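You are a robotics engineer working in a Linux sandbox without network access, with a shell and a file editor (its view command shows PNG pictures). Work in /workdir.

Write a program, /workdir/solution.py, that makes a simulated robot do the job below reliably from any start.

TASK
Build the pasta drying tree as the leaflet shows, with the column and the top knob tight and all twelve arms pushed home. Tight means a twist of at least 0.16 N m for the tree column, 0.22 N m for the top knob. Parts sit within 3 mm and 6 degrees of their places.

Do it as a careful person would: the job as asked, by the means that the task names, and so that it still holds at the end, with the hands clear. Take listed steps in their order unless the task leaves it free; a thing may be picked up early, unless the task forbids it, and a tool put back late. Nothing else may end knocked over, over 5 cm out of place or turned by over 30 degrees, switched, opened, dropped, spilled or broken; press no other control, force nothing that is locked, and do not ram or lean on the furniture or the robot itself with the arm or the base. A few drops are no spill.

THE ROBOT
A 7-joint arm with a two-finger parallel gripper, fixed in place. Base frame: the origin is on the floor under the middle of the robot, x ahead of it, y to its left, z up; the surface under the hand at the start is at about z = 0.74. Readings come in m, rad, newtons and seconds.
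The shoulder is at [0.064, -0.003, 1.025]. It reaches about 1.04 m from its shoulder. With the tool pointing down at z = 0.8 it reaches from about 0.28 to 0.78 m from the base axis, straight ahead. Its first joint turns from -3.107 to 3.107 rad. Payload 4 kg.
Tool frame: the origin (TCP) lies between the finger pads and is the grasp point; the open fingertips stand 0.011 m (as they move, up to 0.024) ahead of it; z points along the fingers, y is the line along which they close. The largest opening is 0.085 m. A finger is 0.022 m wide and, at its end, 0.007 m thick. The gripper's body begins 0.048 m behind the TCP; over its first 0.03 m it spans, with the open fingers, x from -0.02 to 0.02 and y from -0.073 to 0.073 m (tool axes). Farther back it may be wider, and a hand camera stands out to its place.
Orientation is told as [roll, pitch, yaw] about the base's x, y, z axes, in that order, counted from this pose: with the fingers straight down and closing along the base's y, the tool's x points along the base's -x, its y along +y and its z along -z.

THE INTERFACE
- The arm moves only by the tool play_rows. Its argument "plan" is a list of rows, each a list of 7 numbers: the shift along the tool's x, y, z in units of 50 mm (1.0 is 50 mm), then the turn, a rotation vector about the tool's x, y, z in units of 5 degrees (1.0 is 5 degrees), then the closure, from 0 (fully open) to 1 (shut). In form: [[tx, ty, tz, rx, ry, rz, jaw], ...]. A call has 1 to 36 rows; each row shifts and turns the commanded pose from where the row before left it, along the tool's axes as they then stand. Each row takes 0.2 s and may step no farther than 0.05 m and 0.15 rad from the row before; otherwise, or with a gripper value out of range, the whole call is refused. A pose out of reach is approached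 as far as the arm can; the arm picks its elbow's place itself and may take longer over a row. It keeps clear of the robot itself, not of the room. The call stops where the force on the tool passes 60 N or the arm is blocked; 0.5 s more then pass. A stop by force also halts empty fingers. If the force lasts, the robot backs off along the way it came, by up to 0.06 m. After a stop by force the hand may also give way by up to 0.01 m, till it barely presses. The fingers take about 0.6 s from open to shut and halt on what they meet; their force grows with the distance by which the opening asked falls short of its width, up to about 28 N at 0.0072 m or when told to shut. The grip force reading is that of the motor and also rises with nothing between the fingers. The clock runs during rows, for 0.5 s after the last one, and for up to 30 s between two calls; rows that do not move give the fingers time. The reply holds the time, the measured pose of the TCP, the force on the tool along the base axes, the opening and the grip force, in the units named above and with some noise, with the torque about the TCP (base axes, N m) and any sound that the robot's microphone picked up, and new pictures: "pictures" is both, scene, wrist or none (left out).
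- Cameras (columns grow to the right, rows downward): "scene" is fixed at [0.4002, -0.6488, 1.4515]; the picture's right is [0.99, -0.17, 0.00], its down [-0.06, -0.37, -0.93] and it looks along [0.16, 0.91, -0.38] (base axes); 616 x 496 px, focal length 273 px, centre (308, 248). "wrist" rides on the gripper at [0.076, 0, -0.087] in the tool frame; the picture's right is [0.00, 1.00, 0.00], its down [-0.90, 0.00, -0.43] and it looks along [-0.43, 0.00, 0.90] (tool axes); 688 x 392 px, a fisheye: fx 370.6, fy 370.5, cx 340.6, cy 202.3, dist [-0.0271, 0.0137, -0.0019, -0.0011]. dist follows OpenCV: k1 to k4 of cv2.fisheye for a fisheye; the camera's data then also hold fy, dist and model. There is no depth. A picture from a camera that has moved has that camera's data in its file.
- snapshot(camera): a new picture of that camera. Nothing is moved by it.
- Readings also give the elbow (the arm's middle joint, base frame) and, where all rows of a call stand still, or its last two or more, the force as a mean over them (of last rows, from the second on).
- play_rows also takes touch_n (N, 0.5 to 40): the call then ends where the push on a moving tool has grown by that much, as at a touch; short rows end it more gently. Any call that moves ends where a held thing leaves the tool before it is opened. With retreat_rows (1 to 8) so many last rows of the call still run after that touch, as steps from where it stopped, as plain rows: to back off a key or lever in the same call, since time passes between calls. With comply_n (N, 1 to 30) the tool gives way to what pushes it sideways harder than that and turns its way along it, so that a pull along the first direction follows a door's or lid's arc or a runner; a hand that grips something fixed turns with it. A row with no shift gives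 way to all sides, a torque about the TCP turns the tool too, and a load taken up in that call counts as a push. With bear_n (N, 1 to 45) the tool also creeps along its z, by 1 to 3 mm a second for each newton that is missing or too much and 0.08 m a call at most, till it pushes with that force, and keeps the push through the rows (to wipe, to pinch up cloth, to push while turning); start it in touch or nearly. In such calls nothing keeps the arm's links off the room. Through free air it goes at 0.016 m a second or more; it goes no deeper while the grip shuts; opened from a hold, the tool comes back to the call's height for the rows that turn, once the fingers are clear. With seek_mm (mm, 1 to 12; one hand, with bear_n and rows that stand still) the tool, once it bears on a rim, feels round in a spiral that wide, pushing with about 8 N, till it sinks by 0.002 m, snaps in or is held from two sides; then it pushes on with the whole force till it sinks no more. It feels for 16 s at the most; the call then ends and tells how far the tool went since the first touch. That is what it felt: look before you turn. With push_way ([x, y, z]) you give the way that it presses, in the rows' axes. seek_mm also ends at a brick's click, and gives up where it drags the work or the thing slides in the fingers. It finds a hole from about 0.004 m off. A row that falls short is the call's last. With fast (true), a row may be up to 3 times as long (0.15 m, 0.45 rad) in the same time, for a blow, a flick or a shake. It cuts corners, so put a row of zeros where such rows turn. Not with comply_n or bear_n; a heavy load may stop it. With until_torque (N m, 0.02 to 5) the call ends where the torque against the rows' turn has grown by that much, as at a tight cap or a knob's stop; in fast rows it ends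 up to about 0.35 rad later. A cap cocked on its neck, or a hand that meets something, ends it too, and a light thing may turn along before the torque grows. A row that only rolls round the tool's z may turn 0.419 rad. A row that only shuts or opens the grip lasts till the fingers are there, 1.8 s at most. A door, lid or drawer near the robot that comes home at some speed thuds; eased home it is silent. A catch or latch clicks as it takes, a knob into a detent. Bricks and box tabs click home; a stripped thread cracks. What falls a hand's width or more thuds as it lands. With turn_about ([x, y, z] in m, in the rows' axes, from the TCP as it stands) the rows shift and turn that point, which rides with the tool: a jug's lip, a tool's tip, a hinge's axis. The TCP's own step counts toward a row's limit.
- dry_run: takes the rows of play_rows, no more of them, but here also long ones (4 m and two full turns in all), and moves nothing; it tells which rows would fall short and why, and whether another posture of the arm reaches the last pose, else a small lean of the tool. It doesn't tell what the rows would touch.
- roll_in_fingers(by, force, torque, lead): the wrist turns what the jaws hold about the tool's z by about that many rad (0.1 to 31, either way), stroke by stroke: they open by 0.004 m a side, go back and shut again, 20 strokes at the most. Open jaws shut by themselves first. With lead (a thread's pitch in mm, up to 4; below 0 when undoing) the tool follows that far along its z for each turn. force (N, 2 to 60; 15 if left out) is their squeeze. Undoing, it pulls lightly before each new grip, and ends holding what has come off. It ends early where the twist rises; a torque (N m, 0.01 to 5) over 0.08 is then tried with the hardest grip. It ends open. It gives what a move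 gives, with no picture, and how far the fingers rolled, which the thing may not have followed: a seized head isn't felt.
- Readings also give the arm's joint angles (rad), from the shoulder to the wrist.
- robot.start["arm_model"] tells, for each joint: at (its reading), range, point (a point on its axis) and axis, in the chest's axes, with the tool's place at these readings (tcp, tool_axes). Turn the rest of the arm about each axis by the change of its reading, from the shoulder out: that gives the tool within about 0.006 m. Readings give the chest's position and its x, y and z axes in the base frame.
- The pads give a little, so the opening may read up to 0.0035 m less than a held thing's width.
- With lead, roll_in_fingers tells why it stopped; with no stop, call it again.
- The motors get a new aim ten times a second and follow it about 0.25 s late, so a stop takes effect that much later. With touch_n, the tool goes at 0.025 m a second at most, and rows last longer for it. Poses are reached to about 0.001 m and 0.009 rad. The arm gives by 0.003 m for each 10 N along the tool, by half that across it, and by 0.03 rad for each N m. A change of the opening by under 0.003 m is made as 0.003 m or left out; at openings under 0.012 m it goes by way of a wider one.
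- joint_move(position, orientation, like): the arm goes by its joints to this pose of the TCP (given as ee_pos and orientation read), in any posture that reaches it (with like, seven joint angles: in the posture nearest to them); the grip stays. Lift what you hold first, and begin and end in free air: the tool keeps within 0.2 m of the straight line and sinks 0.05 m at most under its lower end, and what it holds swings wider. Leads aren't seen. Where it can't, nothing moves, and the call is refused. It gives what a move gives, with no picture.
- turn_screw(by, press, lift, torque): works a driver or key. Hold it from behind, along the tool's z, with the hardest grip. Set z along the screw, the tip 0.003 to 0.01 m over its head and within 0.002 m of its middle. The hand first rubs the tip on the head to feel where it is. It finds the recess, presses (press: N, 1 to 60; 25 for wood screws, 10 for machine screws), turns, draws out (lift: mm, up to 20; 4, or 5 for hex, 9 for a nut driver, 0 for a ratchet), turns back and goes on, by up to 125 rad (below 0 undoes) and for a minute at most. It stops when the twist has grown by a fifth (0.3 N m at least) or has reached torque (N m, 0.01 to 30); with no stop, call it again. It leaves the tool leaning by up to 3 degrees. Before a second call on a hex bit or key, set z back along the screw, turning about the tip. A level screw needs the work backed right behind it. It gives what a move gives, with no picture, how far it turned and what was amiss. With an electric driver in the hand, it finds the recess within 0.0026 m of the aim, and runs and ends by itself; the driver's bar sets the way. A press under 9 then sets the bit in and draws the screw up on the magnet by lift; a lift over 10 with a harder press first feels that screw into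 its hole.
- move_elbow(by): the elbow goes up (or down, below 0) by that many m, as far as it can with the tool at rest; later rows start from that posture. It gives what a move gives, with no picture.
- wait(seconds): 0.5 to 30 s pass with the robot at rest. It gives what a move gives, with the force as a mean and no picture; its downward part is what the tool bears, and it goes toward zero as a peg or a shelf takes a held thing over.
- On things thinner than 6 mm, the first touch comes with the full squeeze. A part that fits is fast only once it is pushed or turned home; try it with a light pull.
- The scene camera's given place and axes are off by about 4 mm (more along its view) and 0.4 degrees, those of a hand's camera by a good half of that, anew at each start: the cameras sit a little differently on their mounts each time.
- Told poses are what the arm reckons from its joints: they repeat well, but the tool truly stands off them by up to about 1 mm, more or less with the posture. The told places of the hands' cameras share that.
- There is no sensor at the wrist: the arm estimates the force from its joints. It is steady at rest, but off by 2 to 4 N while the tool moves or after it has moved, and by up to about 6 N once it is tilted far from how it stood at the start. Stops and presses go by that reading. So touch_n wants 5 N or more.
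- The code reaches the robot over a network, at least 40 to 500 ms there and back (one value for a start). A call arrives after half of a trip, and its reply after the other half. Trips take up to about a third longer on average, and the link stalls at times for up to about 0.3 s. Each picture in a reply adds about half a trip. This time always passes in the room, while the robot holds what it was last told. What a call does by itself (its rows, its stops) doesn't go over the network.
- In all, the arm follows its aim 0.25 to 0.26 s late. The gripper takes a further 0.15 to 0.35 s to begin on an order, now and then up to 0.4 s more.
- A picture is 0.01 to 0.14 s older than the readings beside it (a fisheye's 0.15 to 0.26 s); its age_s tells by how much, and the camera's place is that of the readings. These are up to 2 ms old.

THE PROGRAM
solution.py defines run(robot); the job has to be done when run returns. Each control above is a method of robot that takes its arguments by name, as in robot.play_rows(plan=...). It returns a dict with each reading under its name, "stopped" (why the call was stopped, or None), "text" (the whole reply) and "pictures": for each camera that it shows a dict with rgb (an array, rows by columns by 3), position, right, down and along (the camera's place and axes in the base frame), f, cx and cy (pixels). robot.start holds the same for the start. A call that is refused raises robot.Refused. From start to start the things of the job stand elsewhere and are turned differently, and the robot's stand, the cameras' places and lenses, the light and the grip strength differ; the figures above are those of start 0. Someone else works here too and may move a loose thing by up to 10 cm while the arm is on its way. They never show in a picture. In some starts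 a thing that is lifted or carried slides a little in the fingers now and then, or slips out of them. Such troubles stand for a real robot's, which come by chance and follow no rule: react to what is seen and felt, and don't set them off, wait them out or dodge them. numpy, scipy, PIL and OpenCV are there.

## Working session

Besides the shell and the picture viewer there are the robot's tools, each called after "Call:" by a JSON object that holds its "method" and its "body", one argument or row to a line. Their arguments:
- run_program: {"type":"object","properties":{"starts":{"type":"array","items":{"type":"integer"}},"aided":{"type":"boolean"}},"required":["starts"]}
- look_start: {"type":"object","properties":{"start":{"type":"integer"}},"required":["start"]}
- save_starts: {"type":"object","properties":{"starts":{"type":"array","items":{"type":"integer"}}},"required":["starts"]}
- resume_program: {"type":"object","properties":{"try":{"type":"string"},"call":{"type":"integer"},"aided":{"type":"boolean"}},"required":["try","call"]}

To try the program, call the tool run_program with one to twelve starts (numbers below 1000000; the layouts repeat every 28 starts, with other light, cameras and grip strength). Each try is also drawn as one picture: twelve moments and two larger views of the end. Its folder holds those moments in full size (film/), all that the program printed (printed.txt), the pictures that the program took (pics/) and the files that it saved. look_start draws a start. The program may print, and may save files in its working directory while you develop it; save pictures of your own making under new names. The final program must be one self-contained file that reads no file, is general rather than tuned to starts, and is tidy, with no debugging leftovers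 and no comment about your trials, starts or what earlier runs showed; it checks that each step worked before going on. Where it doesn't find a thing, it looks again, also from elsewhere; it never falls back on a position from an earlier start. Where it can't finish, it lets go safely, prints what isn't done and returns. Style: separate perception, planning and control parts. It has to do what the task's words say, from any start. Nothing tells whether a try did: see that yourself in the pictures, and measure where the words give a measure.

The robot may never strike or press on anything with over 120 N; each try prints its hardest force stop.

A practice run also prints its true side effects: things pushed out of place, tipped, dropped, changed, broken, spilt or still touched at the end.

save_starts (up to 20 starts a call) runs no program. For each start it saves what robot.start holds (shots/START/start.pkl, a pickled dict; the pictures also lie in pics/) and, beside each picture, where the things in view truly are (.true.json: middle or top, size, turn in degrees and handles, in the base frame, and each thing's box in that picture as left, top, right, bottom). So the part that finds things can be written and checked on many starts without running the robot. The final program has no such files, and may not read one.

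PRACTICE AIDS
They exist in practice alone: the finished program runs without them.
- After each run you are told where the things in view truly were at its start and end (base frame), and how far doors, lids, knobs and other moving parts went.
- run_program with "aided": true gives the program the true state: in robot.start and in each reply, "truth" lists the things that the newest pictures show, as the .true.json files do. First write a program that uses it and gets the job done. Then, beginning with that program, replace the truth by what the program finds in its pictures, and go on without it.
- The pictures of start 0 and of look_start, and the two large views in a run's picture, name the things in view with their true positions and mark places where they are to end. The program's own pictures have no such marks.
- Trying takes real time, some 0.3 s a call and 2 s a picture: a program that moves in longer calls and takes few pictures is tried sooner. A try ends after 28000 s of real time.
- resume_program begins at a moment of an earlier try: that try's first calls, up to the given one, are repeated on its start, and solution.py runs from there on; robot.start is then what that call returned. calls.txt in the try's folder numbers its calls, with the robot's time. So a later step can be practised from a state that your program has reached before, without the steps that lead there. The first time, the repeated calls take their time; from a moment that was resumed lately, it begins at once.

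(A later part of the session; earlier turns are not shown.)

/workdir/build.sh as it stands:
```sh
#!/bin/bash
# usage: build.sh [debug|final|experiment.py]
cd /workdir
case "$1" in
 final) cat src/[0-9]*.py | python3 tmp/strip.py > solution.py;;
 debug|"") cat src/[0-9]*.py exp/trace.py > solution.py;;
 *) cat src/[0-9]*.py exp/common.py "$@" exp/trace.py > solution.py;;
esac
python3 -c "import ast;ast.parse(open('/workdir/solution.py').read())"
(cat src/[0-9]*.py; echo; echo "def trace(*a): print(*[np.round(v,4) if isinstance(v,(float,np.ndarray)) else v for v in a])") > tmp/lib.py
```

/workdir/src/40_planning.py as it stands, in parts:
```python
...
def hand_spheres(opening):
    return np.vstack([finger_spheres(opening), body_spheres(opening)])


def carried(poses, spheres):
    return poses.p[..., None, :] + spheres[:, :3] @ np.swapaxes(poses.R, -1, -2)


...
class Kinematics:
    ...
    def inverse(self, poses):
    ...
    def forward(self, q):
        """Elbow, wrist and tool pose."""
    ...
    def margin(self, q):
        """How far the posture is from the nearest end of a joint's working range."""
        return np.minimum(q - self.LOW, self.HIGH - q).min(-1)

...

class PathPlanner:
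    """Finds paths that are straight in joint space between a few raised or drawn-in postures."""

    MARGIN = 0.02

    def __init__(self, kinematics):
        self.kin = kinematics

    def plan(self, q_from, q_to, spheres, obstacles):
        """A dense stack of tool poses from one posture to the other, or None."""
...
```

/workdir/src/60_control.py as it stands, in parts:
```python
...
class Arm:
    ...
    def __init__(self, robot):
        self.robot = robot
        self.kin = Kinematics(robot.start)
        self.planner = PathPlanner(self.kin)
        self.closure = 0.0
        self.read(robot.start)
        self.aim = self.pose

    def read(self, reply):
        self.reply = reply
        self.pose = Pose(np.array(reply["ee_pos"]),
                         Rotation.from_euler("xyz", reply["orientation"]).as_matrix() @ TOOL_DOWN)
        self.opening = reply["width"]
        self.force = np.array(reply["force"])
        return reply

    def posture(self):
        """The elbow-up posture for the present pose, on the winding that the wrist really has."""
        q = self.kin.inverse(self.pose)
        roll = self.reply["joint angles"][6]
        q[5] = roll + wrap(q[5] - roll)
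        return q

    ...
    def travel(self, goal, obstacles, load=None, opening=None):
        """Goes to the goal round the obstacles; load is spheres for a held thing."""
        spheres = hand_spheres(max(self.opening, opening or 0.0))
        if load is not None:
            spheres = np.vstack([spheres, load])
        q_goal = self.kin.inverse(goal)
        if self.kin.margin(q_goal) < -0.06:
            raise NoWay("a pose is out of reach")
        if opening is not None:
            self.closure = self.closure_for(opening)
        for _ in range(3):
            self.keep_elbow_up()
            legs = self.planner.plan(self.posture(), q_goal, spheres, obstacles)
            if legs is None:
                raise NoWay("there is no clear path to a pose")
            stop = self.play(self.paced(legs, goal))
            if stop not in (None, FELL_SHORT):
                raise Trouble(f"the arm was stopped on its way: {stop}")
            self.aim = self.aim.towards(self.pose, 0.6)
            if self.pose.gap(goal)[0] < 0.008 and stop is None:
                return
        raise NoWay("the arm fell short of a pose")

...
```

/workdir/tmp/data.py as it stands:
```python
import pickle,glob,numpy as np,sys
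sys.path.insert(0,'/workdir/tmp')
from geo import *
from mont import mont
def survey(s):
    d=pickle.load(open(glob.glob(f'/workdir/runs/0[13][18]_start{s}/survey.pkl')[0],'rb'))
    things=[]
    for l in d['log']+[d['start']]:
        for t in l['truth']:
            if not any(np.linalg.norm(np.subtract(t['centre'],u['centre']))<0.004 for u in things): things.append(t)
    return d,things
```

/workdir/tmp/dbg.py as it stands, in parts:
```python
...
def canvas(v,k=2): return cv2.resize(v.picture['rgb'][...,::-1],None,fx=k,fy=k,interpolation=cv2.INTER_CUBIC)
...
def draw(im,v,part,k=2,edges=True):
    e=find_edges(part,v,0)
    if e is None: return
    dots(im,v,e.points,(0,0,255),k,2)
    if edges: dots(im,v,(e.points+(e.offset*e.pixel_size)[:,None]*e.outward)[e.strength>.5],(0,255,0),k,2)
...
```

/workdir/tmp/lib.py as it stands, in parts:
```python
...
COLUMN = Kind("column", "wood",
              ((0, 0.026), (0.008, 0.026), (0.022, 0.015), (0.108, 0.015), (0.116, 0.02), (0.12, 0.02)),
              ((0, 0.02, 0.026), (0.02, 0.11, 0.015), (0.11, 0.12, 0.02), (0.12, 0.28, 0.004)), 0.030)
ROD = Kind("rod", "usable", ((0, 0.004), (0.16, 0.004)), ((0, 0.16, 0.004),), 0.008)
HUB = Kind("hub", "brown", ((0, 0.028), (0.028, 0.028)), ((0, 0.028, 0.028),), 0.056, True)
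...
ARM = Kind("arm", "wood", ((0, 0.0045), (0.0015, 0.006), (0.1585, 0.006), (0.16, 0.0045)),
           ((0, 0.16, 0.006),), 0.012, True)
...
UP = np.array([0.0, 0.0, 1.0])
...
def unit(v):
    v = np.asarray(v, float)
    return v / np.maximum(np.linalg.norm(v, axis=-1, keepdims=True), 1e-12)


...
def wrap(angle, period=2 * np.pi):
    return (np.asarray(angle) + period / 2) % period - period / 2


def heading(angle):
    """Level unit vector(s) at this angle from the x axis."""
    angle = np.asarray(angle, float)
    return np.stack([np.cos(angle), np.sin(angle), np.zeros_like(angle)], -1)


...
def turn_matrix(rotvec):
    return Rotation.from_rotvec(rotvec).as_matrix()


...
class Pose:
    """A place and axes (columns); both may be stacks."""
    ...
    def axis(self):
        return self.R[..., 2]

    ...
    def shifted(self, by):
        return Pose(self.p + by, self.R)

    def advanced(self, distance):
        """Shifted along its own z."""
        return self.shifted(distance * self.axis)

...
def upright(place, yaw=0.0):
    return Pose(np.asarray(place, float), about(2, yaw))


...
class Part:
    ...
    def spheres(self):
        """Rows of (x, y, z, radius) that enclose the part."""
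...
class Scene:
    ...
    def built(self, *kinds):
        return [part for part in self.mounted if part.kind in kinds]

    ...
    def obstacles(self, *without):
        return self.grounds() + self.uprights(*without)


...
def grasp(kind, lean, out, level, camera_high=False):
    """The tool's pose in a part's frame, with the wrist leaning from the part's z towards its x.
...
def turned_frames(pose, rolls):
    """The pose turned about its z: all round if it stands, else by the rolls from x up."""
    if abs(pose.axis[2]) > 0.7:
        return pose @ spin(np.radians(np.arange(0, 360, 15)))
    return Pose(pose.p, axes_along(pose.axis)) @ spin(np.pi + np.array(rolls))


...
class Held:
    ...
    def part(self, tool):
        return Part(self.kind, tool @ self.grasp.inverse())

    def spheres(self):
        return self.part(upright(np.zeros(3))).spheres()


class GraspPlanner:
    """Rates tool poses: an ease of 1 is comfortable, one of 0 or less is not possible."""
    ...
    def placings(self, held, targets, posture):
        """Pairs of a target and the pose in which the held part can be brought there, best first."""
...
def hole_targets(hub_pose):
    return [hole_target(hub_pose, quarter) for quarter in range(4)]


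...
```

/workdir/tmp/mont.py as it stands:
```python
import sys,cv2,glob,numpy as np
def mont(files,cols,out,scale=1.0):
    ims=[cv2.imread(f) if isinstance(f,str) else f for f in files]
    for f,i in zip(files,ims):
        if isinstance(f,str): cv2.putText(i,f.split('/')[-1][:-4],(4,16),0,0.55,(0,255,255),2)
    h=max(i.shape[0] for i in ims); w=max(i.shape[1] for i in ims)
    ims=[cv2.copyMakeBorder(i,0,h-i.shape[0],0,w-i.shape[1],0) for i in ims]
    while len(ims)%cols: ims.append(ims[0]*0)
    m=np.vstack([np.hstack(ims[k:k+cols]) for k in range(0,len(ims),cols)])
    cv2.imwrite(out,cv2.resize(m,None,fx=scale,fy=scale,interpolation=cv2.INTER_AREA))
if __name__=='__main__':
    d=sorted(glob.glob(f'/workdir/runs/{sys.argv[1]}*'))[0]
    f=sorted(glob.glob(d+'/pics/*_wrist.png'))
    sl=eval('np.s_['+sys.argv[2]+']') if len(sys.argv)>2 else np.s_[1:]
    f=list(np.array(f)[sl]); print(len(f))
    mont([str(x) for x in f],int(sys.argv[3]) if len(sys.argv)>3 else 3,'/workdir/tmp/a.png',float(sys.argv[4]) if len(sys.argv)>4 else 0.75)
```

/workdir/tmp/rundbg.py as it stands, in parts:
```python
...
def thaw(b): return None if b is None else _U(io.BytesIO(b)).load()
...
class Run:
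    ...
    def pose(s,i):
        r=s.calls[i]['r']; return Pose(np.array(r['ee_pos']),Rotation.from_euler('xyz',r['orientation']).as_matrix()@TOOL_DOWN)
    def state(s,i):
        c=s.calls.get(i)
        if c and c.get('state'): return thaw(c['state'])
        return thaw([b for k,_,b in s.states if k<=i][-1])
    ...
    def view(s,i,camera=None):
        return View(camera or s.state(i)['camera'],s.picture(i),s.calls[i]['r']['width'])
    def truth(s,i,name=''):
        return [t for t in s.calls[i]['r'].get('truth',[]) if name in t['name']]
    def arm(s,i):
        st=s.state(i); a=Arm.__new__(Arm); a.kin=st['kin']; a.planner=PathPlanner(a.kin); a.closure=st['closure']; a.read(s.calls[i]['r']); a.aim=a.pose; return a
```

```bash
cd /workdir && ls runs/041_start2 runs/041_start2/film | head -40; cat runs/041_start2/trace.txt | head -250
```

```text
runs/041_start2:
calls.pkl
calls.txt
film
film.png
pics
printed.txt
solution.py
states.pkl
trace.txt

runs/041_start2/film:
00_0s.png
01_29s.png
02_96s.png
03_120s.png
04_312s.png
05_425s.png
06_585s.png
07_742s.png
08_1027s.png
09_1277s.png
10_1663s.png
11_1807s.png
[30 68s] STEP setting the column on its stud
[32 82s] base 1.00 [-0.2  0.3  0. ]
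[35 90s] refit column 0.89 [-0.3799 -0.6577  0.    ] [0.6027 0.0381 0.88  ]
[41 102s] held column 0.50 0.63 [ 0.9  0.  -0.5] -0.14
[43 105s]    ! play_rows stopped in row 5: the force on the tool changed by as much as was asked
[43 105s] peck [0. 0. 0.] 0.98 [ 2.6  0.4 -3.5]
[46 109s]    ! play_rows stopped in row 5: the force on the tool changed by as much as was asked
[46 109s] peck [-0.9 -1.6  0. ] -1.18 [ 1.8  1.6 -4. ]
[49 112s]    ! play_rows stopped in row 5: the force on the tool changed by as much as was asked
[49 112s] peck [0.9 1.6 0. ] 0.68 [ 2.6  0.1 -2.7]
[52 116s]    ! play_rows stopped in row 5: the force on the tool changed by as much as was asked
[52 116s] peck [ 1.6 -0.9 -0. ] 0.88 [ 3.2  0.1 -3.4]
[55 120s]    ! play_rows stopped in row 5: the force on the tool changed by as much as was asked
[55 120s] peck [-1.6  0.9  0. ] 0.68 [ 1.2  0.  -3.5]
[58 124s]    ! play_rows stopped in row 5: the force on the tool changed by as much as was asked
[58 124s] peck [ 0.7 -2.5  0. ] 0.88 [ 1.4  0.3 -2.5]
[61 128s] peck [-2.5 -0.7  0. ] -7.98 [ 4.7 -0.8 -1.5]
[63 131s] STEP screwing the column down
[67 188s] rolled ['fingers rolled: 12.008', 'strokes: 5'] [ 0.3567 -0.0829  1.0364]
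[68 244s] rolled ['fingers rolled: 12.008', 'strokes: 5'] [ 0.3568 -0.0828  1.0334]
[69 294s] rolled ['fingers rolled: 7.976', 'strokes: 4'] [ 0.3565 -0.083   1.0323]
[70 302s] rolled ['fingers rolled: 0.995', 'strokes: 1'] [ 0.3569 -0.0825  1.0322]
[72 305s] STEP tightening the column
[77 320s] tighten 0.86 None [-0.57, 0.25, -0.15] [0.6 2.1 3.7]
[81 329s] tighten 0.29 stopped in row 9: the torque grew by the amount asked; the commanded pose is now the measured one [-0.32, 0.09, -0.33] [1.3 2.6 2. ]
[85 335s] tighten 0.16 stopped in row 6: the torque grew by the amount asked; the commanded pose is now the measured one [-0.46, 0.18, -0.03] [1.7 1.7 2.7]
[91 344s] tree 0.86 [-0.6602  0.3389  0.    ] [ 0.357  -0.0829  0.764 ]
[91 344s] STEP fitting the bottom hub
[93 361s] refit hub 0.57 [-1.2226 -1.0471  0.    ] [0.346  0.1604 0.754 ]
[93 361s] yaw 3.14 0.91 3.14
[97 369s]    ! play_rows stopped in row 6: the held thing left the tool
[97 369s] TROUBLE a straight move was stopped: stopped in row 6: the held thing left the tool; the commanded pose is now the measured one
[98 371s] TROUBLE the fingers are 0 mm apart and do not hold the hub
[118 426s] refit hub 0.85 [-1.7  0.6  0. ] [0.3494 0.1626 0.754 ]
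[118 426s] yaw 11.02 0.69 11.02
[124 438s] held hub 0.12 0.54 [-1.6 -0.   0.4] -0.76
[124 438s] rod 0.76 [ 0.1 -0.2  0. ]
[126 442s] peck [0. 0. 0.] -11.92 [-0.4  0.8  1.7]
[127 449s] slid [0.1 0.9 2.9] [-1.5 -2.1  1.9]
[130 453s] tree 0.85 [0.0998 0.3481 0.    ] [ 0.3573 -0.0827  0.764 ]
[130 453s] yaw -1.01 0.69 58.38
[130 453s] STEP fitting the bottom spacer
[132 456s] refit spacer 0.97 [1.  2.3 0. ] [ 0.3286 -0.244   0.75  ]
[138 468s] held spacer 0.97 0.98 [-0.3  0.   0.6] 0.28
[138 468s] rod 0.79 [-0.2  0.1  0. ]
[140 471s]    ! play_rows stopped in row 6: the force on the tool changed by as much as was asked
[140 471s] peck [ 0. -0.  0.] -0.56 [0.  2.2 2.7]
[143 476s] peck [0.5 1.7 0. ] -12.33 [0.9 2.3 2.4]
[144 482s] slid [0.3 2.7 2.9] [-0.3  1.7  2.1]
[147 486s] tree 0.91 [0.7504 0.9087 0.    ] [ 0.3579 -0.0817  0.764 ]
[147 486s] STEP fitting the middle hub
[149 492s] refit hub 0.99 [-1.6  0.   0. ] [0.2916 0.2545 0.754 ]
[149 492s] yaw -19.51 0.64 70.49
[155 504s] held hub 0.11 0.54 [-1.5 -0.  -0.4] -0.82
[155 504s] rod 0.82 [-0.2  0.7  0. ]
[157 507s]    ! play_rows stopped in row 6: the force on the tool changed by as much as was asked
[157 507s] peck [ 0. -0.  0.] -1.13 [-1.1  1.2  2.2]
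[160 511s]    ! play_rows stopped in row 5: the force on the tool changed by as much as was asked
[160 511s] peck [0.4 1.8 0. ] -0.09 [0.7 2.2 1.4]
[163 516s] peck [-0.4 -1.8  0. ] -11.69 [0.6 1.2 1.5]
[164 521s] slid [-0.6 -1.9  1.8] [-0.5  1.6  0.7]
[167 525s] tree 0.96 [0.5407 0.3249 0.    ] [ 0.3582 -0.0806  0.764 ]
[167 525s] yaw -0.10 1.21 88.28
[167 525s] STEP fitting the middle spacer
[169 528s] refit spacer 1.00 [0.4 1.4 0. ] [ 0.3939 -0.295   0.75  ]
[175 541s] held spacer 0.99 0.97 [-0.5 -0.   0.7] 0.63
[175 541s] rod 0.78 [0.2 1.4 0. ]
[177 544s]    ! play_rows stopped in row 6: the force on the tool changed by as much as was asked
[177 544s] peck [ 0. -0.  0.] -2.16 [-0.4  0.5  1.2]
[180 548s]    ! play_rows stopped in row 5: the force on the tool changed by as much as was asked
[180 548s] peck [0.5 1.7 0. ] -0.20 [0.4 1.4 2.8]
[183 552s] peck [-0.5 -1.7  0. ] -12.38 [0.3 2.1 1.4]
[184 556s] slid [-0.5 -1.8  1.6] [-2.6  0.6  2.7]
[187 560s] tree 0.82 [-0.1943 -1.1245  0.    ] [ 0.3581 -0.0804  0.764 ]
[187 560s] STEP fitting the top hub
[191 569s] refit hub 0.75 [-1.7 -0.3  0. ] [0.2769 0.3548 0.754 ]
[191 569s] yaw 21.04 0.53 21.04
[197 582s] held hub 0.29 0.71 [-2.   0.   1.5] 0.79
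[197 582s] rod 0.96 [0.1 0.1 0. ]
[199 585s]    ! play_rows stopped in row 6: the force on the tool changed by as much as was asked
[199 585s] peck [ 0. -0.  0.] -1.20 [0.1 0.6 1.9]
[202 589s]    ! play_rows stopped in row 5: the force on the tool changed by as much as was asked
[202 589s] peck [0.7 1.7 0. ] -0.09 [-1.6  1.1  1.7]
[205 593s]    ! play_rows stopped in row 5: the force on the tool changed by as much as was asked
[205 593s] peck [-0.7 -1.7  0. ] -1.90 [-0.6  0.3  0.6]
[208 597s]    ! play_rows stopped in row 5: the force on the tool changed by as much as was asked
[208 597s] peck [-1.7  0.7  0. ] -0.10 [0.5 2.6 2.3]
[211 600s]    ! play_rows stopped in row 5: the force on the tool changed by as much as was asked
[211 600s] peck [ 1.7 -0.7  0. ] -0.10 [-2.   1.5  1.4]
[214 604s]    ! play_rows stopped in row 5: the force on the tool changed by as much as was asked
[214 604s] peck [-1.   2.4 -0. ] -0.20 [0.1 2.6 2.4]
[217 608s]    ! play_rows stopped in row 5: the force on the tool changed by as much as was asked
[217 608s] peck [2.4 1.  0. ] -0.10 [-0.5  1.6 -0.1]
[220 612s] peck [-2.4 -1.   0. ] -11.50 [ 0.8 -1.3  2.4]
[221 616s] slid [-1.6 -2.1  3.2] [ 2.2 -2.5  1.6]
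[224 620s] tree 0.68 [-0.3433 -0.5639  0.    ] [ 0.3579 -0.0808  0.764 ]
[224 620s] yaw 0.16 0.69 28.44
[224 620s] STEP fitting the top spacer
[226 625s] refit spacer 1.00 [0.6359 0.8926 0.    ] [ 0.2691 -0.5073  0.75  ]
[233 640s] held spacer 0.66 1.00 [-0.4  0.  -0.4] 1.46
[233 640s] rod 0.88 [-0.3 -1.1  0. ]
[235 644s] peck [ 0. -0.  0.] -11.88 [-0.4  3.2  2.2]
[236 646s] slid [0.1 0.2 1.8] [-0.3  0.7  2. ]
[239 649s] tree 0.81 [-0.1366  0.2398  0.    ] [ 0.3575 -0.0817  0.764 ]
[239 649s] STEP staggering the hubs
[243 656s] tree 0.79 [-0.1 -1.9  0. ] [ 0.3574 -0.0836  0.764 ]
[243 656s] yaw -0.34 0.51 58.04
[243 656s] yaw -0.04 0.50 88.23
[243 656s] yaw -0.86 0.77 27.58
[243 656s] STEP screwing the knob on
[245 662s] refit knob 0.96 [1.2108 0.5289 0.    ] [ 0.6383 -0.5875  0.7595]
[251 676s] held knob 0.74 0.89 [-1.5 -0.   0.7] -1.25
[251 676s] rod 0.76 [-0.5  0.3  0. ]
[253 680s] peck [ 0. -0.  0.] -8.31 [0.3 1.5 2.7]
[254 705s] rolled ['fingers rolled: 0.035', 'strokes: 2', 'stopped: the twist at the wrist rose to the torque asked for'] [ 0.3503 -0.0847  1.0695]
[256 708s] STEP tightening the knob
[262 727s] tighten 1.36 None [-0.11, 0.08, -0.13] [-0.7  3.9 -0.7]
[266 741s] tighten 1.36 None [-0.31, 0.07, -0.21] [-0.6  3.5 -0.3]
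[270 759s] tighten 1.36 None [-0.31, -0.01, -0.05] [-2.1  4.9  0.6]
[274 776s] tighten 1.36 None [-0.06, -0.11, -0.12] [-0.5  1.2  0.2]
[278 791s] tighten 1.35 None [-0.31, 0.08, -0.22] [1.1 1.7 0.2]
[282 800s] tighten 0.14 stopped in row 5: the torque grew by the amount asked; the commanded pose is now the measured one [-0.21, 0.25, -0.02] [1.4 1.6 0. ]
[286 817s] tighten 1.36 None [-0.25, -0.15, -0.06] [-0.5  1.1  0. ]
[290 831s] tighten 1.35 None [-0.12, 0.18, -0.21] [ 1.4 -0.2  0.7]
[294 845s] tighten 1.35 None [-0.32, -0.06, -0.05] [-1.1  4.  -0.8]
[298 859s] tighten 1.35 None [0.01, 0.09, -0.2] [-0.1  1.1 -0.9]
[302 873s] tighten 1.35 None [-0.07, 0.19, -0.16] [ 0.3  1.5 -0.6]
[306 888s] tighten 1.35 None [-0.38, 0.2, -0.09] [ 0.6  2.3 -0.2]
[310 903s] tighten 1.35 None [-0.26, -0.07, -0.24] [0.3 2.3 0.2]
[314 918s] tighten 1.35 None [-0.24, 0.06, -0.12] [ 0.4  1.4 -1.3]
[318 932s] tighten 1.35 None [-0.27, 0.2, -0.06] [0.9 2.4 1.6]
[322 946s] tighten 1.34 None [-0.19, 0.32, -0.13] [-0.4  3.1 -1. ]
[326 961s] tighten 1.34 None [-0.3, 0.17, -0.3] [ 0.6  2.4 -0.9]
[330 975s] tighten 1.34 None [-0.12, -0.1, -0.27] [-0.4  0.9 -0.6]
[334 990s] tighten 1.35 None [-0.17, 0.04, -0.21] [ 0.7  1.3 -2.5]
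[338 1008s] tighten 1.34 None [-0.21, -0.01, -0.16] [ 0.   1.7 -0.1]
[342 1016s] TROUBLE the knob does not get tight
[365 1073s] tighten 1.36 None [-0.01, -0.08, -0.18] [-1.   2.8 -2.2]
[369 1090s] tighten 1.36 None [-0.04, 0.13, -0.2] [-0.3  1.1 -0.9]
[373 1106s] tighten 1.36 None [-0.17, 0.0, -0.05] [0.  1.3 0.3]
[377 1121s] tighten 1.36 None [-0.28, 0.16, 0.01] [-0.1  2.5 -2.6]
[381 1136s] tighten 1.35 None [-0.05, 0.1, -0.13] [0.1 1.1 0. ]
[385 1150s] tighten 1.35 None [-0.24, 0.08, -0.18] [ 0.   1.2 -0.9]
[389 1167s] tighten 1.36 None [-0.04, 0.1, -0.11] [-0.3  1.4  1.8]
[393 1183s] tighten 1.35 None [-0.13, -0.02, -0.2] [ 0.8  0.9 -1.5]
[397 1198s] tighten 1.34 None [-0.03, -0.04, 0.16] [-0.2  0.4  0. ]
[401 1207s] tighten 0.24 stopped in row 8: the torque grew by the amount asked; the commanded pose is now the measured one [-0.14, -0.01, -0.25] [ 0.9  0.2 -0.2]
[405 1215s] tighten 0.27 stopped in row 8: the torque grew by the amount asked; the commanded pose is now the measured one [-0.24, -0.12, -0.22] [-0.9  1.4 -0.9]
[411 1225s] tree 0.82 [0.4384 0.0871 0.    ] [ 0.3573 -0.0832  0.764 ]
[411 1225s] yaw 0.49 0.56 58.53
[411 1225s] yaw 0.06 0.59 88.30
[411 1225s] yaw -0.17 0.75 27.41
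[411 1225s] STEP fitting arm 1 of the bottom hub
[415 1234s] refit arm 0.99 [-0.8185  0.1977  0.2031] [ 0.4364 -0.219   0.7462]
[421 1246s] held arm 0.25 0.96 [-1.3 -0.  -0.2] -0.09
[421 1246s] tree 0.77 [0.1861 0.3375 0.    ] [ 0.3575 -0.0829  0.764 ]
[421 1246s] yaw 0.40 0.66 58.93
[424 1252s] probe [0. 0. 0.] 0.37 [-0.4  1.4  0.7]
[426 1255s] home -4.00 2.91 [ 4.8 -2.   0. ]
[430 1260s] fitted arm 0.57 [ -0.   -0.6 159.2]
[430 1260s] STEP fitting arm 2 of the bottom hub
[434 1269s] refit arm 1.00 [-0.3383  0.2921  0.2525] [0.3792 0.0972 0.7457]
[440 1283s] held arm 0.25 0.89 [-2.8 -0.   1.5] -0.34
[440 1283s] tree 0.94 [1.2174 0.6403 0.    ] [ 0.3587 -0.0822  0.764 ]
[440 1283s] yaw -1.88 0.96 57.05
[440 1283s] TROUBLE the arm cannot be brought to its place as it is held
[467 1343s] refit arm 0.96 [-0.9387  0.5645 -0.0349] [0.4392 0.0592 0.7455]
[473 1355s] held arm 0.25 0.68 [-0.6 -0.   4.6] 1.94
[473 1355s] tree 0.86 [-0.8  1.4  0. ] [ 0.3579 -0.0808  0.764 ]
[473 1355s] yaw 2.09 0.76 59.14
[476 1361s] probe [0. 0. 0.] -0.38 [-0.2 -0.5 -0.2]
[478 1364s] home -4.00 3.50 [-4.6 -4.4  0.8]
[482 1370s] fitted arm 0.37 [  0.   -0.9 160.6]
[482 1370s] STEP fitting arm 3 of the bottom hub
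[486 1380s] refit arm 1.00 [-0.8391  0.903  -0.4647] [ 0.5816 -0.1216  0.745 ]
[492 1393s] held arm 0.28 0.30 [-0.4  0.   0.5] -0.04
[492 1393s] tree 0.82 [ 0.7 -2.5  0. ] [ 0.3586 -0.0833  0.764 ]
[492 1393s] yaw -1.80 0.71 57.33
[495 1399s] probe [0. 0. 0.] 2.10 [2.4 4.9 3.5]
[498 1403s] probe [ 1.7 -1.1  0. ] 4.11 [5.1 6.9 0. ]
[501 1407s] probe [-1.7  1.1  0. ] 2.07 [2.8 3.7 1. ]
[504 1412s] probe [-0.  0. -2.] 4.70 [6.8 8.1 1.9]
[507 1416s] probe [0. 0. 2.] -0.51 [0.3 0.7 0.6]
[509 1419s] home -4.00 1.96 [ 3.6  4.5 -0.3]
[510 1420s] home -6.00 3.93 [ 4.5  7.  -0.6]
[514 1425s] fitted arm 0.25 [ -0.3  -0.5 159.3]
[514 1425s] STEP fitting arm 4 of the bottom hub
[519 1440s] refit arm 1.00 [0.1432 0.3345 0.6191] [ 0.3152 -0.379   0.7466]
[526 1459s] held arm 0.86 0.80 [-0.2 -0.   2.4] 1.81
[526 1459s] tree 0.83 [ 0.5 -1.7  0. ] [ 0.359 -0.085  0.764]
[526 1459s] yaw -0.64 0.92 56.69
[529 1468s] probe [0. 0. 0.] 0.41 [ 1.7  0.5 -2.7]
[531 1471s] home -4.00 3.79 [-5.9  5.4 -1.5]
[535 1476s] fitted arm 0.74 [ -0.2  -0.3 161.6]
[535 1476s] STEP fitting arm 1 of the middle hub
[539 1488s] refit arm 0.74 [-0.7913  1.2083  0.6532] [ 0.5366 -0.3683  0.7621]
[545 1499s] held arm 0.95 0.92 [ 0.1 -0.   3.4] 2.31
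[545 1499s] tree 0.83 [-0.9  1.9  0. ] [ 0.3582 -0.0831  0.764 ]
[545 1499s] yaw -0.52 0.50 87.78
[548 1505s] probe [0. 0. 0.] -0.04 [ 1.4  0.2 -0.6]
[550 1508s] home -4.00 1.96 [5.4 1.8 0.2]
[551 1509s] home -6.00 3.25 [ 7.1  0.4 -0.1]
[555 1514s] fitted arm 0.38 [ -0.1   1.6 158.8]
[555 1514s] STEP fitting arm 2 of the middle hub
[559 1524s] refit arm 1.00 [-0.1685  0.2749  0.2528] [ 0.6573 -0.2546  0.746 ]
[565 1537s] held arm 0.69 0.69 [ 1.4 -0.   4.8] 3.14
[565 1537s] tree 0.75 [-0.1459 -1.1443  0.    ] [ 0.358  -0.0842  0.764 ]
[565 1537s] yaw 0.71 1.02 88.49
[568 1545s] probe [0. 0. 0.] 0.30 [0.3 1.7 0.5]
[570 1548s] home -4.00 2.80 [0.2 6.5 0.8]
[574 1553s] fitted arm 0.44 [  0.    1.8 160.1]
[574 1553s] STEP fitting arm 3 of the middle hub
[578 1562s] refit arm 1.00 [-0.9 -0.2  1.7] [0.505  0.4052 0.746 ]
[585 1578s] held arm 0.72 0.74 [ 0.6  0.  -0. ] -1.49
[585 1578s] tree 0.87 [-0.032   0.7512  0.    ] [ 0.358  -0.0835  0.764 ]
[585 1578s] yaw 1.61 0.38 0.10
[588 1585s] probe [0. 0. 0.] 1.64 [-1.3 -2.8 -0.7]
[590 1588s] home -4.00 0.94 [-0.9 -0.9 -0.5]
[591 1589s] home -6.00 2.64 [-1.4 -5.1  0. ]
[595 1594s] fitted arm 0.25 [ -0.1   0.2 159.2]
[595 1594s] STEP fitting arm 4 of the middle hub
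[599 1605s] refit arm 1.00 [0.2349 0.1849 0.4177] [ 0.3509 -0.5114  0.7463]
[605 1622s] held arm 0.90 0.94 [-1.  -0.  -2.4] -2.08
[605 1622s] tree 0.89 [0.7709 0.3516 0.    ] [ 0.3588 -0.0831  0.764 ]
[605 1622s] yaw -1.31 0.78 88.79
[608 1631s] probe [0. 0. 0.] -0.32 [-0.7  0.9  2. ]
[610 1634s] home -4.00 2.97 [-6.8  1.6  3. ]
[614 1640s] fitted arm 0.61 [  0.6  -0.6 160.1]
[614 1640s] STEP fitting arm 1 of the top hub
[618 1652s] refit arm 1.00 [-1.6  0.6  1.3] [0.6226 0.222  0.7459]
[624 1664s] held arm 0.25 0.88 [-0.9 -0.   4.7] 2.31
[624 1664s] tree 0.70 [-0.1777  0.5673  0.    ] [ 0.3586 -0.0825  0.764 ]
[624 1664s] yaw 0.35 0.87 27.76
[627 1670s] probe [0. 0. 0.] 1.41 [-4.  -2.1  1.8]
[629 1673s] home -4.00 1.94 [-4.6 -0.4  1. ]
[630 1674s] home -6.00 1.69 [-4.9 -1.3  1.7]
[631 1676s] home -8.00 1.58 [-5.1 -1.   1.4]
[632 1677s] home -11.00 0.88 [-3.9 -1.8  0.2]
[634 1680s]    ! play_rows heard: thud
[636 1682s] fitted arm 0.10 [  0.   -0.2 160. ]
[636 1682s] STEP fitting arm 2 of the top hub
[640 1693s] refit arm 0.65 [-2.2 -1.8  3.3] [0.5891 0.3424 0.7585]
[646 1706s] held arm 0.84 0.90 [-0.7  0.   0.4] 0.44
[646 1706s] tree 0.70 [-0.8062 -0.2974  0.    ] [ 0.3578 -0.0828  0.764 ]
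[646 1706s] yaw -1.06 0.64 26.70
[649 1712s] probe [0. 0. 0.] 3.70 [ 3.2 -5.7  1. ]
[652 1717s] probe [-1.8 -0.9  0. ] 2.13 [ 4.5 -2.3  0.8]
[655 1721s] probe [1.8 0.9 0. ] -0.42 [-1.  -0.2 -1.1]
[657 1724s] home -4.00 2.26 [-0.6 -4.7  1.7]
[661 1729s] fitted arm 0.26 [ -0.1  -4.5 158.9]
```

View /workdir/start0/pics/000_scene.png

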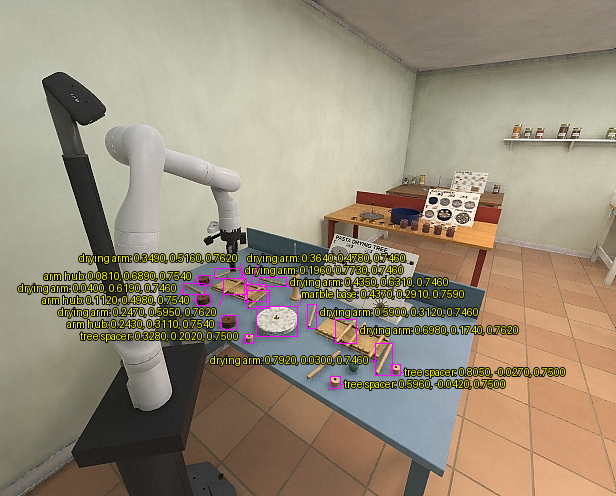

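```bash
cd /workdir && cp -r src tmp/src_041 && python3 - <<'EOF'
import re
s=open('src/40_planning.py').read()
i=s.index('class PathPlanner:')
s=s[:i]+'''class RoadMap:
    """Finds a path between two postures that is straight in joint space from corner to corner."""

    MARGINS = ((0.02, 0.2), (0.008, 0.04))      # the room wanted, and how fast it has to grow from the ends
    EFFORT = np.array([1.6, 1.6, 1.2, 1.0, 1.0, 1.0])
    MAX_CHECKS = 500

    def __init__(self, kinematics, q_from, q_to, spheres, obstacles):
        self.kin, self.spheres, self.obstacles = kinematics, spheres, obstacles
        self.nodes = np.array([q_from, q_to])
        self.end_gaps = self.kin.gaps(self.nodes, spheres, obstacles)
        self.end_places = carried(self.kin.forward(self.nodes)[2], spheres[::8])
        self.edges = {}

    def legs(self):
        """Dense stacks of tool poses from corner to corner, or None."""
        chain = [0, 1]
        if not self.clear(0, 1, 0):
            self.nodes = np.vstack([self.nodes, self.candidates()])
            chain = self.search(0) or self.search(1)
        return chain and [self.kin.forward(self.between(a, b, 0.01))[2] for a, b in zip(chain, chain[1:])]

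    def candidates(self):
        """Postures beside both ends, and ones above the direct way that are drawn in or upright."""
        ends, found = self.nodes[:2], []
        poses = self.kin.forward(ends)[2]
        for way, distance in itertools.product(itertools.product((-1, 0, 1), (-1, 0, 1), (-1, 0)), (0.04, 0.11)):
            for rise in (0, distance):
                found.append(self.postures(poses.shifted(distance * poses.R @ unit(way) + rise * UP), ends))
        line = np.linspace(*ends, 5)
        poses = self.kin.forward(line)[2]
        righting = turn_matrix(unit(np.cross(poses.axis, -UP)) * np.arccos(np.clip(-poses.axis[:, 2:], -1, 1)))
        for rise, inward, R in itertools.product(
                (0.03, 0.08, 0.15, 0.23, 0.32, 0.42), (0.0, 0.08, 0.17, 0.28, -0.08), (poses.R, righting @ poses.R)):
            found.append(self.postures(Pose(poses.p + rise * UP - inward * heading(line[:, 0]), R), line))
        q = np.vstack(found)
        q = np.vstack([q, q + np.random.default_rng(0).normal(0, (0.25, 0.15, 0.15, 0.3, 0.3, 0.8), q.shape)])
        return q[self.kin.margin(q) >= 0]

    def postures(self, poses, like):
        q = self.kin.inverse(poses)
        q[:, 5] = np.clip(like[:, 5] + wrap(q[:, 5] - like[:, 5]), self.kin.LOW[5], self.kin.HIGH[5])
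        return q

    def free(self, q):
        """For each of the margins, which of the postures keep it."""
        places = carried(self.kin.forward(q)[2], self.spheres[::8])
        travel = np.linalg.norm(places[:, None] - self.end_places, axis=-1).mean(-1)
        gaps = self.kin.gaps(q, self.spheres, self.obstacles)
        return [gaps >= np.minimum(room, (self.end_gaps - 0.001 + growth * travel).min(1))
                for room, growth in self.MARGINS]

    def between(self, a, b, step):
        one, other = self.nodes[[a, b]]
        return np.linspace(one, other, int(np.abs(other - one).max() / step) + 2)

    def clear(self, a, b, tier):
        edge = min(a, b), max(a, b)
        if edge not in self.edges:
            self.edges[edge] = [free.all() for free in self.free(self.between(a, b, 0.035))]
        return self.edges[edge][tier]

    def search(self, tier):
        """Grows a tree of nodes from each end, short detours first, until the two meet."""
        cost = np.linalg.norm((self.nodes[:, None] - self.nodes) * self.EFFORT, axis=-1)
        free, trees = self.free(self.nodes)[tier], ({0: None}, {1: None})
        order = [node for node in np.argsort(cost[0] + cost[1]) if free[node] and node > 1]
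        limit = len(self.edges) + self.MAX_CHECKS
        for node in [1] + order[:30] + order[::7] + order:
            for end, tree in enumerate(trees):
                if node not in tree:
                    near = sorted(tree, key=lambda other: cost[node, other])[:2] + [end]
                    tree.update(itertools.islice(((node, other) for other in near if self.clear(node, other, tier)), 1))
            if node in trees[0] and node in trees[1]:
                return self.shortened(self.branch(trees[0], node)[::-1] + self.branch(trees[1], node)[1:], tier)
            if len(self.edges) > limit:
                break
        return None

    @staticmethod
    def branch(tree, node):
        chain = [node]
        while tree[chain[-1]] is not None:
            chain.append(tree[chain[-1]])
        return chain

    def shortened(self, chain, tier):
        kept = chain[:1]
        while kept[-1] != chain[-1]:
            kept.append(next(node for node in chain[::-1] if self.clear(kept[-1], node, tier)))
        return kept


'''
open('src/40_planning.py','w').write(s)
s=open('src/60_control.py').read()
s=s.replace("        self.planner = PathPlanner(self.kin)\n","")
s=s.replace("legs = self.planner.plan(self.posture(), q_goal, spheres, obstacles)","legs = RoadMap(self.kin, self.posture(), q_goal, spheres, obstacles).legs()")
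open('src/60_control.py','w').write(s)
s=open('tmp/rundbg.py').read()
s=s.replace(" a.planner=PathPlanner(a.kin);","")
open('tmp/rundbg.py','w').write(s)
EOF
./build.sh; cat > tmp/t_stuck.py <<'EOF'
import sys,time; sys.path.insert(0,'/workdir/tmp')
from rundbg import *
def test(kin,q,qg,sph,obs,label):
    t=time.process_time(); m=RoadMap(kin,q,qg,sph,obs); legs=m.legs()
    d=None if not legs else sum(np.linalg.norm(np.diff(l.p,axis=0),axis=1).sum() for l in legs)
    g=None if not legs else [round(float(kin.gaps(kin.inverse(l),sph,obs).min()),3) for l in legs]
    print('  ',label,'ends',m.end_gaps,'legs',legs and len(legs),'len',d and round(d,2),'gaps',g,'checks',len(m.edges),'nodes',len(m.nodes),'t %.2f'%(time.process_time()-t))
for name,key in (('041_start0','cannot be brought'),('041_start1','no clear path'),('041_start1','cannot be brought'),('041_start2','cannot be brought'),('041_start3','cannot be brought')):
    r=Run(name); i,msg,b=[s for s in r.states if key in s[1]][0]; st=thaw(b); sc,kin,held=st['scene'],st['kin'],st['held']
    a=r.arm(i); q=a.posture(); sph=hand_spheres(a.opening); gp=GraspPlanner(kin,sc)
    if held: sph=np.vstack([sph,held.spheres()])
    print(name,i,msg)
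    if held:
        hub=sc.built(HUB)[0]; arms=sc.built(ARM)
        holes=[hole for hole in hole_targets(hub.pose) if all(arm.distance(hole.pose.advanced(0.03).p) > 0.01 for arm in arms)]
        for t,f in gp.placings(held,holes,q)[:3]:
            goal=(f@held.grasp).shifted(t.way_out); test(kin,q,kin.inverse(goal),sph,sc.obstacles(),'hole')
    else:
        col=sc.mounted[0]
        for fr in turned_frames(col.pose,()).R[::5]:
            goal=(Pose(col.pose.p,fr)@grasp(ROD,0,0,COLUMN.length-0.035)).advanced(-0.06)
            test(kin,q,kin.inverse(goal),sph,sc.obstacles(),'rod')
EOF
python3 tmp/t_stuck.py
```

```text
041_start0 270 the arm cannot be brought to its place as it is held
   hole ends [0.0372 0.009 ] legs 3 len 0.22 gaps [0.036, 0.022, 0.009] checks 56 nodes 515 t 0.36
   hole ends [0.0372 0.009 ] legs 4 len 0.28 gaps [0.037, 0.021, 0.024, 0.009] checks 57 nodes 498 t 0.33
   hole ends [0.0372 0.009 ] legs 3 len 0.22 gaps [0.035, 0.02, 0.009] checks 67 nodes 532 t 0.40
041_start1 47 there is no clear path to a pose
   rod ends [0.0213 0.0378] legs 4 len 0.39 gaps [0.021, 0.031, 0.02, 0.038] checks 185 nodes 593 t 0.89
   rod ends [0.0213 0.0378] legs 4 len 0.57 gaps [0.021, 0.027, 0.02, 0.036] checks 175 nodes 590 t 1.19
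   rod ends [0.0213 0.0378] legs 5 len 0.77 gaps [0.021, 0.021, 0.05, 0.034, 0.038] checks 134 nodes 613 t 0.78
   rod ends [0.0213 0.0378] legs 3 len 0.61 gaps [0.021, 0.027, 0.037] checks 200 nodes 612 t 0.90
   rod ends [0.0213 0.0378] legs 5 len 0.4 gaps [0.021, 0.024, 0.029, 0.025, 0.032] checks 157 nodes 606 t 0.71
041_start1 350 the arm cannot be brought to its place as it is held
   hole ends [0.0381 0.009 ] legs 3 len 0.2 gaps [0.038, 0.02, 0.009] checks 95 nodes 643 t 0.51
   hole ends [0.0381 0.009 ] legs 3 len 0.27 gaps [0.038, 0.024, 0.009] checks 89 nodes 610 t 0.47
   hole ends [0.0381 0.009 ] legs 2 len 0.19 gaps [0.025, 0.009] checks 25 nodes 655 t 0.23
041_start2 440 the arm cannot be brought to its place as it is held
   hole ends [0.0371 0.009 ] legs 2 len 0.17 gaps [0.02, 0.009] checks 27 nodes 602 t 0.19
   hole ends [0.0371 0.009 ] legs 2 len 0.2 gaps [0.02, 0.009] checks 33 nodes 600 t 0.21
   hole ends [0.0371 0.009 ] legs 4 len 0.5 gaps [0.031, 0.034, 0.022, 0.009] checks 166 nodes 621 t 1.01
041_start3 395 the arm cannot be brought to its place as it is held
   hole ends [0.0367 0.009 ] legs 3 len 0.24 gaps [0.036, 0.021, 0.009] checks 26 nodes 500 t 0.20
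   hole ends [0.0367 0.009 ] legs 3 len 0.24 gaps [0.036, 0.022, 0.009] checks 29 nodes 482 t 0.21
   hole ends [0.0367 0.009 ] legs 2 len 0.15 gaps [0.037, 0.009] checks 24 nodes 560 t 0.23
```

```bash
cd /workdir && sed -n 250,330p runs/041_start2/trace.txt; cat tmp/t_held.py; cat tmp/dbg.py
```

```text
[661 1729s] fitted arm 0.26 [ -0.1  -4.5 158.9]
[661 1729s] STEP fitting arm 3 of the top hub
[665 1737s] refit arm 0.64 [-3.5  0.3  4.8] [ 0.5338 -0.4118  0.7621]
[671 1750s] held arm 0.37 0.45 [5.8 0.  6.6] 3.54
[671 1750s] tree 0.66 [-0.2802 -0.3453  0.    ] [ 0.3575 -0.0832  0.764 ]
[671 1750s] yaw 3.39 0.87 30.09
[674 1755s] probe [0. 0. 0.] 3.04 [6.3 5.  1.6]
[677 1760s] probe [ 1.  -1.7  0. ] -0.12 [ 1.2  1.3 -0.2]
[679 1763s] home -4.00 3.56 [5.5 4.6 0.7]
[681 1765s]    ! play_rows heard: thud
[683 1768s] fitted arm 0.05 [  0.   0. 160.]
[683 1768s] STEP fitting arm 4 of the top hub
[688 1777s] refit arm 1.00 [-0.7 -0.6  2.2] [0.3867 0.2916 0.7463]
[694 1790s] held arm 0.57 0.61 [0.9 0.  1.1] 2.36
[694 1790s] tree 0.56 [ 0.9064 -0.6196  0.    ] [ 0.3584 -0.0838  0.764 ]
[694 1790s] yaw -2.70 1.06 27.39
[697 1795s]    ! play_rows heard: thud | stopped in row 5: the held thing left the tool
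[697 1795s] probe [0. 0. 0.] 0.50 [0.  0.  0.3]
[698 1797s]    ! play_rows heard: thud
[699 1798s] home -4.00 -0.18 [1.3 0.3 0.9]
[700 1800s] home -6.00 0.03 [0.8 0.7 0.8]
[701 1801s] home -8.00 -0.34 [1.  2.  0.6]
[702 1802s] home -11.00 0.12 [0.5 1.2 0.3]
[706 1807s] fitted arm 0.09 [  0.    0.3 160. ]
import sys; sys.path.insert(0,'/workdir/tmp')
from rundbg import *
for name in sys.argv[1:]:
    r=Run(name); print(name)
    for i in r.pics:
        st=r.state(i)
        if not st or not st['held']: continue
        h=st['held']; tool=r.pose(i); part=h.part(tool)
        ts=[t for t in r.truth(i) if h.kind.name in t['name'].split()[-1]]
        if not ts: continue
        t=min(ts,key=lambda t:np.linalg.norm(t['centre']-part.middle))
        d=np.array(t['centre'])-part.middle
        tilt=np.degrees(np.arccos(abs(part.pose.axis[2])))
        lean=np.degrees(np.arccos(-tool.axis[2]))
        print(i,h.kind.name,'d_world',(d*1e3).round(1),'d_tool',(tool.R.T@d*1e3).round(1),'tilt exp',round(tilt if h.kind is not ARM else 90-tilt,1),'true',t['tilt'],t.get('foot_top_z'),'yaw',round(np.degrees(bearing(part.pose.axis if h.kind is ARM else part.pose.R[:,0]))%(180 if h.kind is ARM else 90),1),t['yaw']%(180 if h.kind is ARM else 90),'lean',round(lean),'tip in part',(h.grasp.world(fingertip_reach(h.kind.grip_width)*UP)*1e3).round(0),'w',r.calls[i]['r']['width'])
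import sys; sys.path.insert(0,'/workdir/tmp')
import data, geo
from mont import mont
from lib import *
import lib
np.set_printoptions(precision=4,suppress=True,linewidth=200)
def canvas(v,k=2): return cv2.resize(v.picture['rgb'][...,::-1],None,fx=k,fy=k,interpolation=cv2.INTER_CUBIC)
def dots(im,v,pts,col,k=2,r=1):
    for u in v.project(np.reshape(pts,(-1,3))): cv2.circle(im,(int((u[0]+.5)*k*16-8),int((u[1]+.5)*k*16-8)),r*16//2,col,-1,cv2.LINE_AA,4)
def draw(im,v,part,k=2,edges=True):
    e=find_edges(part,v,0)
    if e is None: return
    dots(im,v,e.points,(0,0,255),k,2)
    if edges: dots(im,v,(e.points+(e.offset*e.pixel_size)[:,None]*e.outward)[e.strength>.5],(0,255,0),k,2)
def crop(im,v,p,w,h,k=2):
    u=(v.project(np.reshape(p,(1,3)))[0]*k).astype(int); im=cv2.copyMakeBorder(im,h,h,w,w,0)
    return im[max(0,u[1]+h//2):u[1]+h//2+h,max(0,u[0]+w//2):u[0]+w//2+w].copy()
def svs(s):
    d,th=data.survey(s); cam=HandCamera(); cam.learn_tint([l['pic'] for l in d['log']])
    return [View(cam,l['pic'],0.085) for l in d['log']],th,d
import pickle
KINDS={k.name:k for k in (BASE,COLUMN,HUB,SPACER,KNOB,ARM)}
def scene(s):
    sc,parts=pickle.load(open(f'/workdir/tmp/scene{s}.pkl','rb'))
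    for p in parts: p.kind=KINDS[p.kind.name]
    sc.base=[p for p in parts if p.kind is BASE][0]
    sc.loose=[p for p in parts if p.kind is not BASE and (p.kind is not SPACER or p.support>0.6)]
    return sc,Kinematics(data.survey(s)[0]['start'])
def tree(sc):
    ax=sc.base.pose.p
    sc.mounted=[Part(COLUMN,upright(at_height(ax,TABLE_Z+BASE_HEIGHT)))]
    for l in range(3):
        sc.mounted+=[Part(HUB,upright(at_height(ax,hub_foot(l)))),Part(SPACER,upright(at_height(ax,hub_foot(l)+HUB.length)))]
    sc.mounted+=[Part(KNOB,upright(at_height(ax,hub_foot(3))))]
    sc.loose=sc.of_kind(ARM)
import glob
def cal(s):
    d=pickle.load(open(sorted(glob.glob(f'/workdir/runs/0[34][90]_start{s}/survey.pkl'))[-1],'rb'))
    cam=HandCamera(); cam.learn_tint([l['pic'] for l in d['log'] if l['tag']=='sweep'])
    things=[]
    for l in d['log']+[d['start']]:
        for t in l['truth']:
            if not any(np.linalg.norm(np.subtract(t['centre'],u['centre']))<0.004 for u in things): things.append(t)
    vs=[View(cam,l['pic'],l['opening']) for l in d['log']]
    for v,l in zip(vs,d['log']): v.tag=l['tag']
    return cam,vs,things,d
```

```bash
cd /workdir && python3 tmp/t_held.py 041_start2 | grep arm; python3 - <<'EOF'
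import sys; sys.path.insert(0,'/workdir/tmp')
from rundbg import *
r=Run('041_start2')
print(r.truth(671)[:3])
for i in range(665,684):
    c=r.calls[i]; ts=[t for t in r.truth(i,'arm') if 'hub' not in t['name'] and np.linalg.norm(np.array(t['centre'])-r.pose(i).p)<0.06]
    print(i,c['rows'],r.pose(i).p,np.round(c['r']['force'],1),c['r']['width'],[(t['centre'],t['tilt'],t['yaw']) for t in ts])
ims=[]
for i in (421,492,565,624,671,694):
    v=r.view(i); im=canvas(v,1); h=r.state(i)['held']; draw(im,v,h.part(r.pose(i)),1,False); ims.append(im)
cv2.imwrite('tmp/a.png',np.vstack([np.hstack(ims[i:i+2]) for i in (0,2,4)]))
EOF
```

```text
421 arm d_world [-0.7  0.9 -0.2] d_tool [-0.8 -0.4  0.6] tilt exp 28.2 true 29 [0.94, 1.027] yaw 148.8 149.0 lean 28 tip in part [-4.  0. 95.] w 0.0119
440 arm d_world [-0.3  0.   2.4] d_tool [-1.   0.3 -2.2] tilt exp 19.9 true 20 [0.955, 1.021] yaw 58.9 59.0 lean 28 tip in part [ -2.  -0. 110.] w 0.0119
473 arm d_world [-0.2 -0.7  1.8] d_tool [-0.2 -0.2 -2. ] tilt exp 20.0 true 20 [0.949, 1.015] yaw 57.3 57.0 lean 29 tip in part [-3. -0. 95.] w 0.0119
492 arm d_world [ 0.8  0.8 -0.1] d_tool [ 1.   0.3 -0.5] tilt exp 37.2 true 35 [0.935, 1.036] yaw 59.0 59.0 lean 29 tip in part [-3. -0. 96.] w 0.0119
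526 arm d_world [ 0.1  0.5 -1.5] d_tool [0.9 0.5 1.2] tilt exp 28.3 true 29 [0.939, 1.026] yaw 147.2 147.0 lean 28 tip in part [-4.  0. 95.] w 0.0119
545 arm d_world [ 0.4  0.4 -0. ] d_tool [ 0.3 -0.4 -0.1] tilt exp 28.6 true 30 [0.992, 1.081] yaw 178.4 178.0 lean 28 tip in part [-9. -0. 96.] w 0.0115
565 arm d_world [  -1.5   35.1 -147.2] d_tool [101.8  -2.  112. ] tilt exp 28.9 true 45 [0.879, 0.907] yaw 87.9 147.0 lean 29 tip in part [ -4.  -0. 110.] w 0.0119
585 arm d_world [-0.1 -1.4 -1.1] d_tool [1.8 0.1 0.3] tilt exp 28.7 true 29 [0.984, 1.072] yaw 88.5 88.0 lean 29 tip in part [-2.  0. 94.] w 0.0115
605 arm d_world [ 23.5 -13.6 -90.2] d_tool [ 22.8 -13.1  90.5] tilt exp 28.6 true 15 [0.928, 0.954] yaw 0.3 90.0 lean 29 tip in part [-4.  0. 95.] w 0.0119
624 arm d_world [-1.5 -1.1  3.5] d_tool [-0.1 -0.3 -3.9] tilt exp 19.5 true 20 [1.055, 1.122] yaw 27.6 28.0 lean 28 tip in part [ -2.   0. 125.] w 0.0119
646 arm d_world [-0.3  0.6 -0.5] d_tool [-0.4 -0.   0.7] tilt exp 28.4 true 30 [1.041, 1.126] yaw 117.6 118.0 lean 29 tip in part [-9.  0. 95.] w 0.0115
671 arm d_world [  52.2 -158.1  -94.1] d_tool [ 24.2 164.4  94.7] tilt exp 29.1 true 15 [0.977, 1.002] yaw 26.6 118.0 lean 29 tip in part [-9. -0. 95.] w 0.0115
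694 arm d_world [-0.6  0.7 -0.9] d_tool [ 1.2 -0.1  0.4] tilt exp 20.3 true 21 [1.041, 1.108] yaw 120.2 120.0 lean 29 tip in part [-1. -0. 95.] w 0.0115
[{'name': 'marble base', 'centre': [0.357, -0.083, 0.759], 'size': [0.17, 0.17, 0.038], 'yaw': 104.0, 'tilt': 0, 'foot_top_z': [0.74, 0.778]}, {'name': 'arm hub', 'centre': [0.357, -0.082, 0.994], 'size': [0.056, 0.056, 0.028], 'yaw': 28.0, 'tilt': 0, 'foot_top_z': [0.98, 1.008]}, {'name': 'tree spacer', 'centre': [0.357, -0.083, 1.018], 'size': [0.028, 0.028, 0.02], 'yaw': -14.0, 'tilt': 0, 'foot_top_z': [1.008, 1.028]}]
665 1 [ 0.5527 -0.413   0.8528] [-0.6  1.4  0.9] 0.0263 []
666 4 [ 0.5483 -0.4124  0.8126] [ 0.5  0.5 -0.3] 0.0263 []
667 8 [ 0.5487 -0.4126  0.7777] [0.6 0.8 0. ] 0.0263 []
668 1 [ 0.5486 -0.4127  0.7776] [0.5 0.8 0. ] 0.0115 []
669 6 [ 0.5483 -0.4126  0.8379] [0.  1.1 1.1] 0.0115 []
670 19 [0.3651 0.0065 1.0894] [ 1.4  0.  -1.6] 0.0115 []
671 1 [0.3652 0.0064 1.0894] [ 1.4  0.1 -1.6] 0.0115 []
672 9 [ 0.4741 -0.0158  1.0095] [ 0.5  1.3 -1.3] 0.0115 []
673 2 [ 0.4677 -0.0194  1.009 ] [1.1 1.6 0.1] 0.0115 []
674 7 [ 0.4612 -0.0227  1.0114] [6.3 5.  1.6] 0.0115 []
675 3 [ 0.467  -0.0193  1.0096] [0.6 1.1 0.1] 0.0115 []
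676 2 [ 0.4684 -0.0215  1.01  ] [1.  1.6 0. ] 0.0115 []
677 6 [ 0.4598 -0.0266  1.0095] [ 1.2  1.3 -0.2] 0.0115 []
678 4 [ 0.4524 -0.0313  1.0093] [0.8 0.8 0.3] 0.0115 []
679 5 [ 0.4491 -0.0327  1.0115] [5.5 4.6 0.7] 0.0115 []
680 2 [ 0.4518 -0.0314  1.0106] [4.4 3.6 0.2] 0.0115 []
681 1 [ 0.452  -0.0313  1.0107] [-1.3  0.7 -0.3] 0.0256 []
682 6 [ 0.4482 -0.0334  1.0601] [0.7 0.7 0.1] 0.0256 []
683 1 [ 0.4482 -0.0334  1.0597] [0.7 0.7 0.1] 0.0256 []
```

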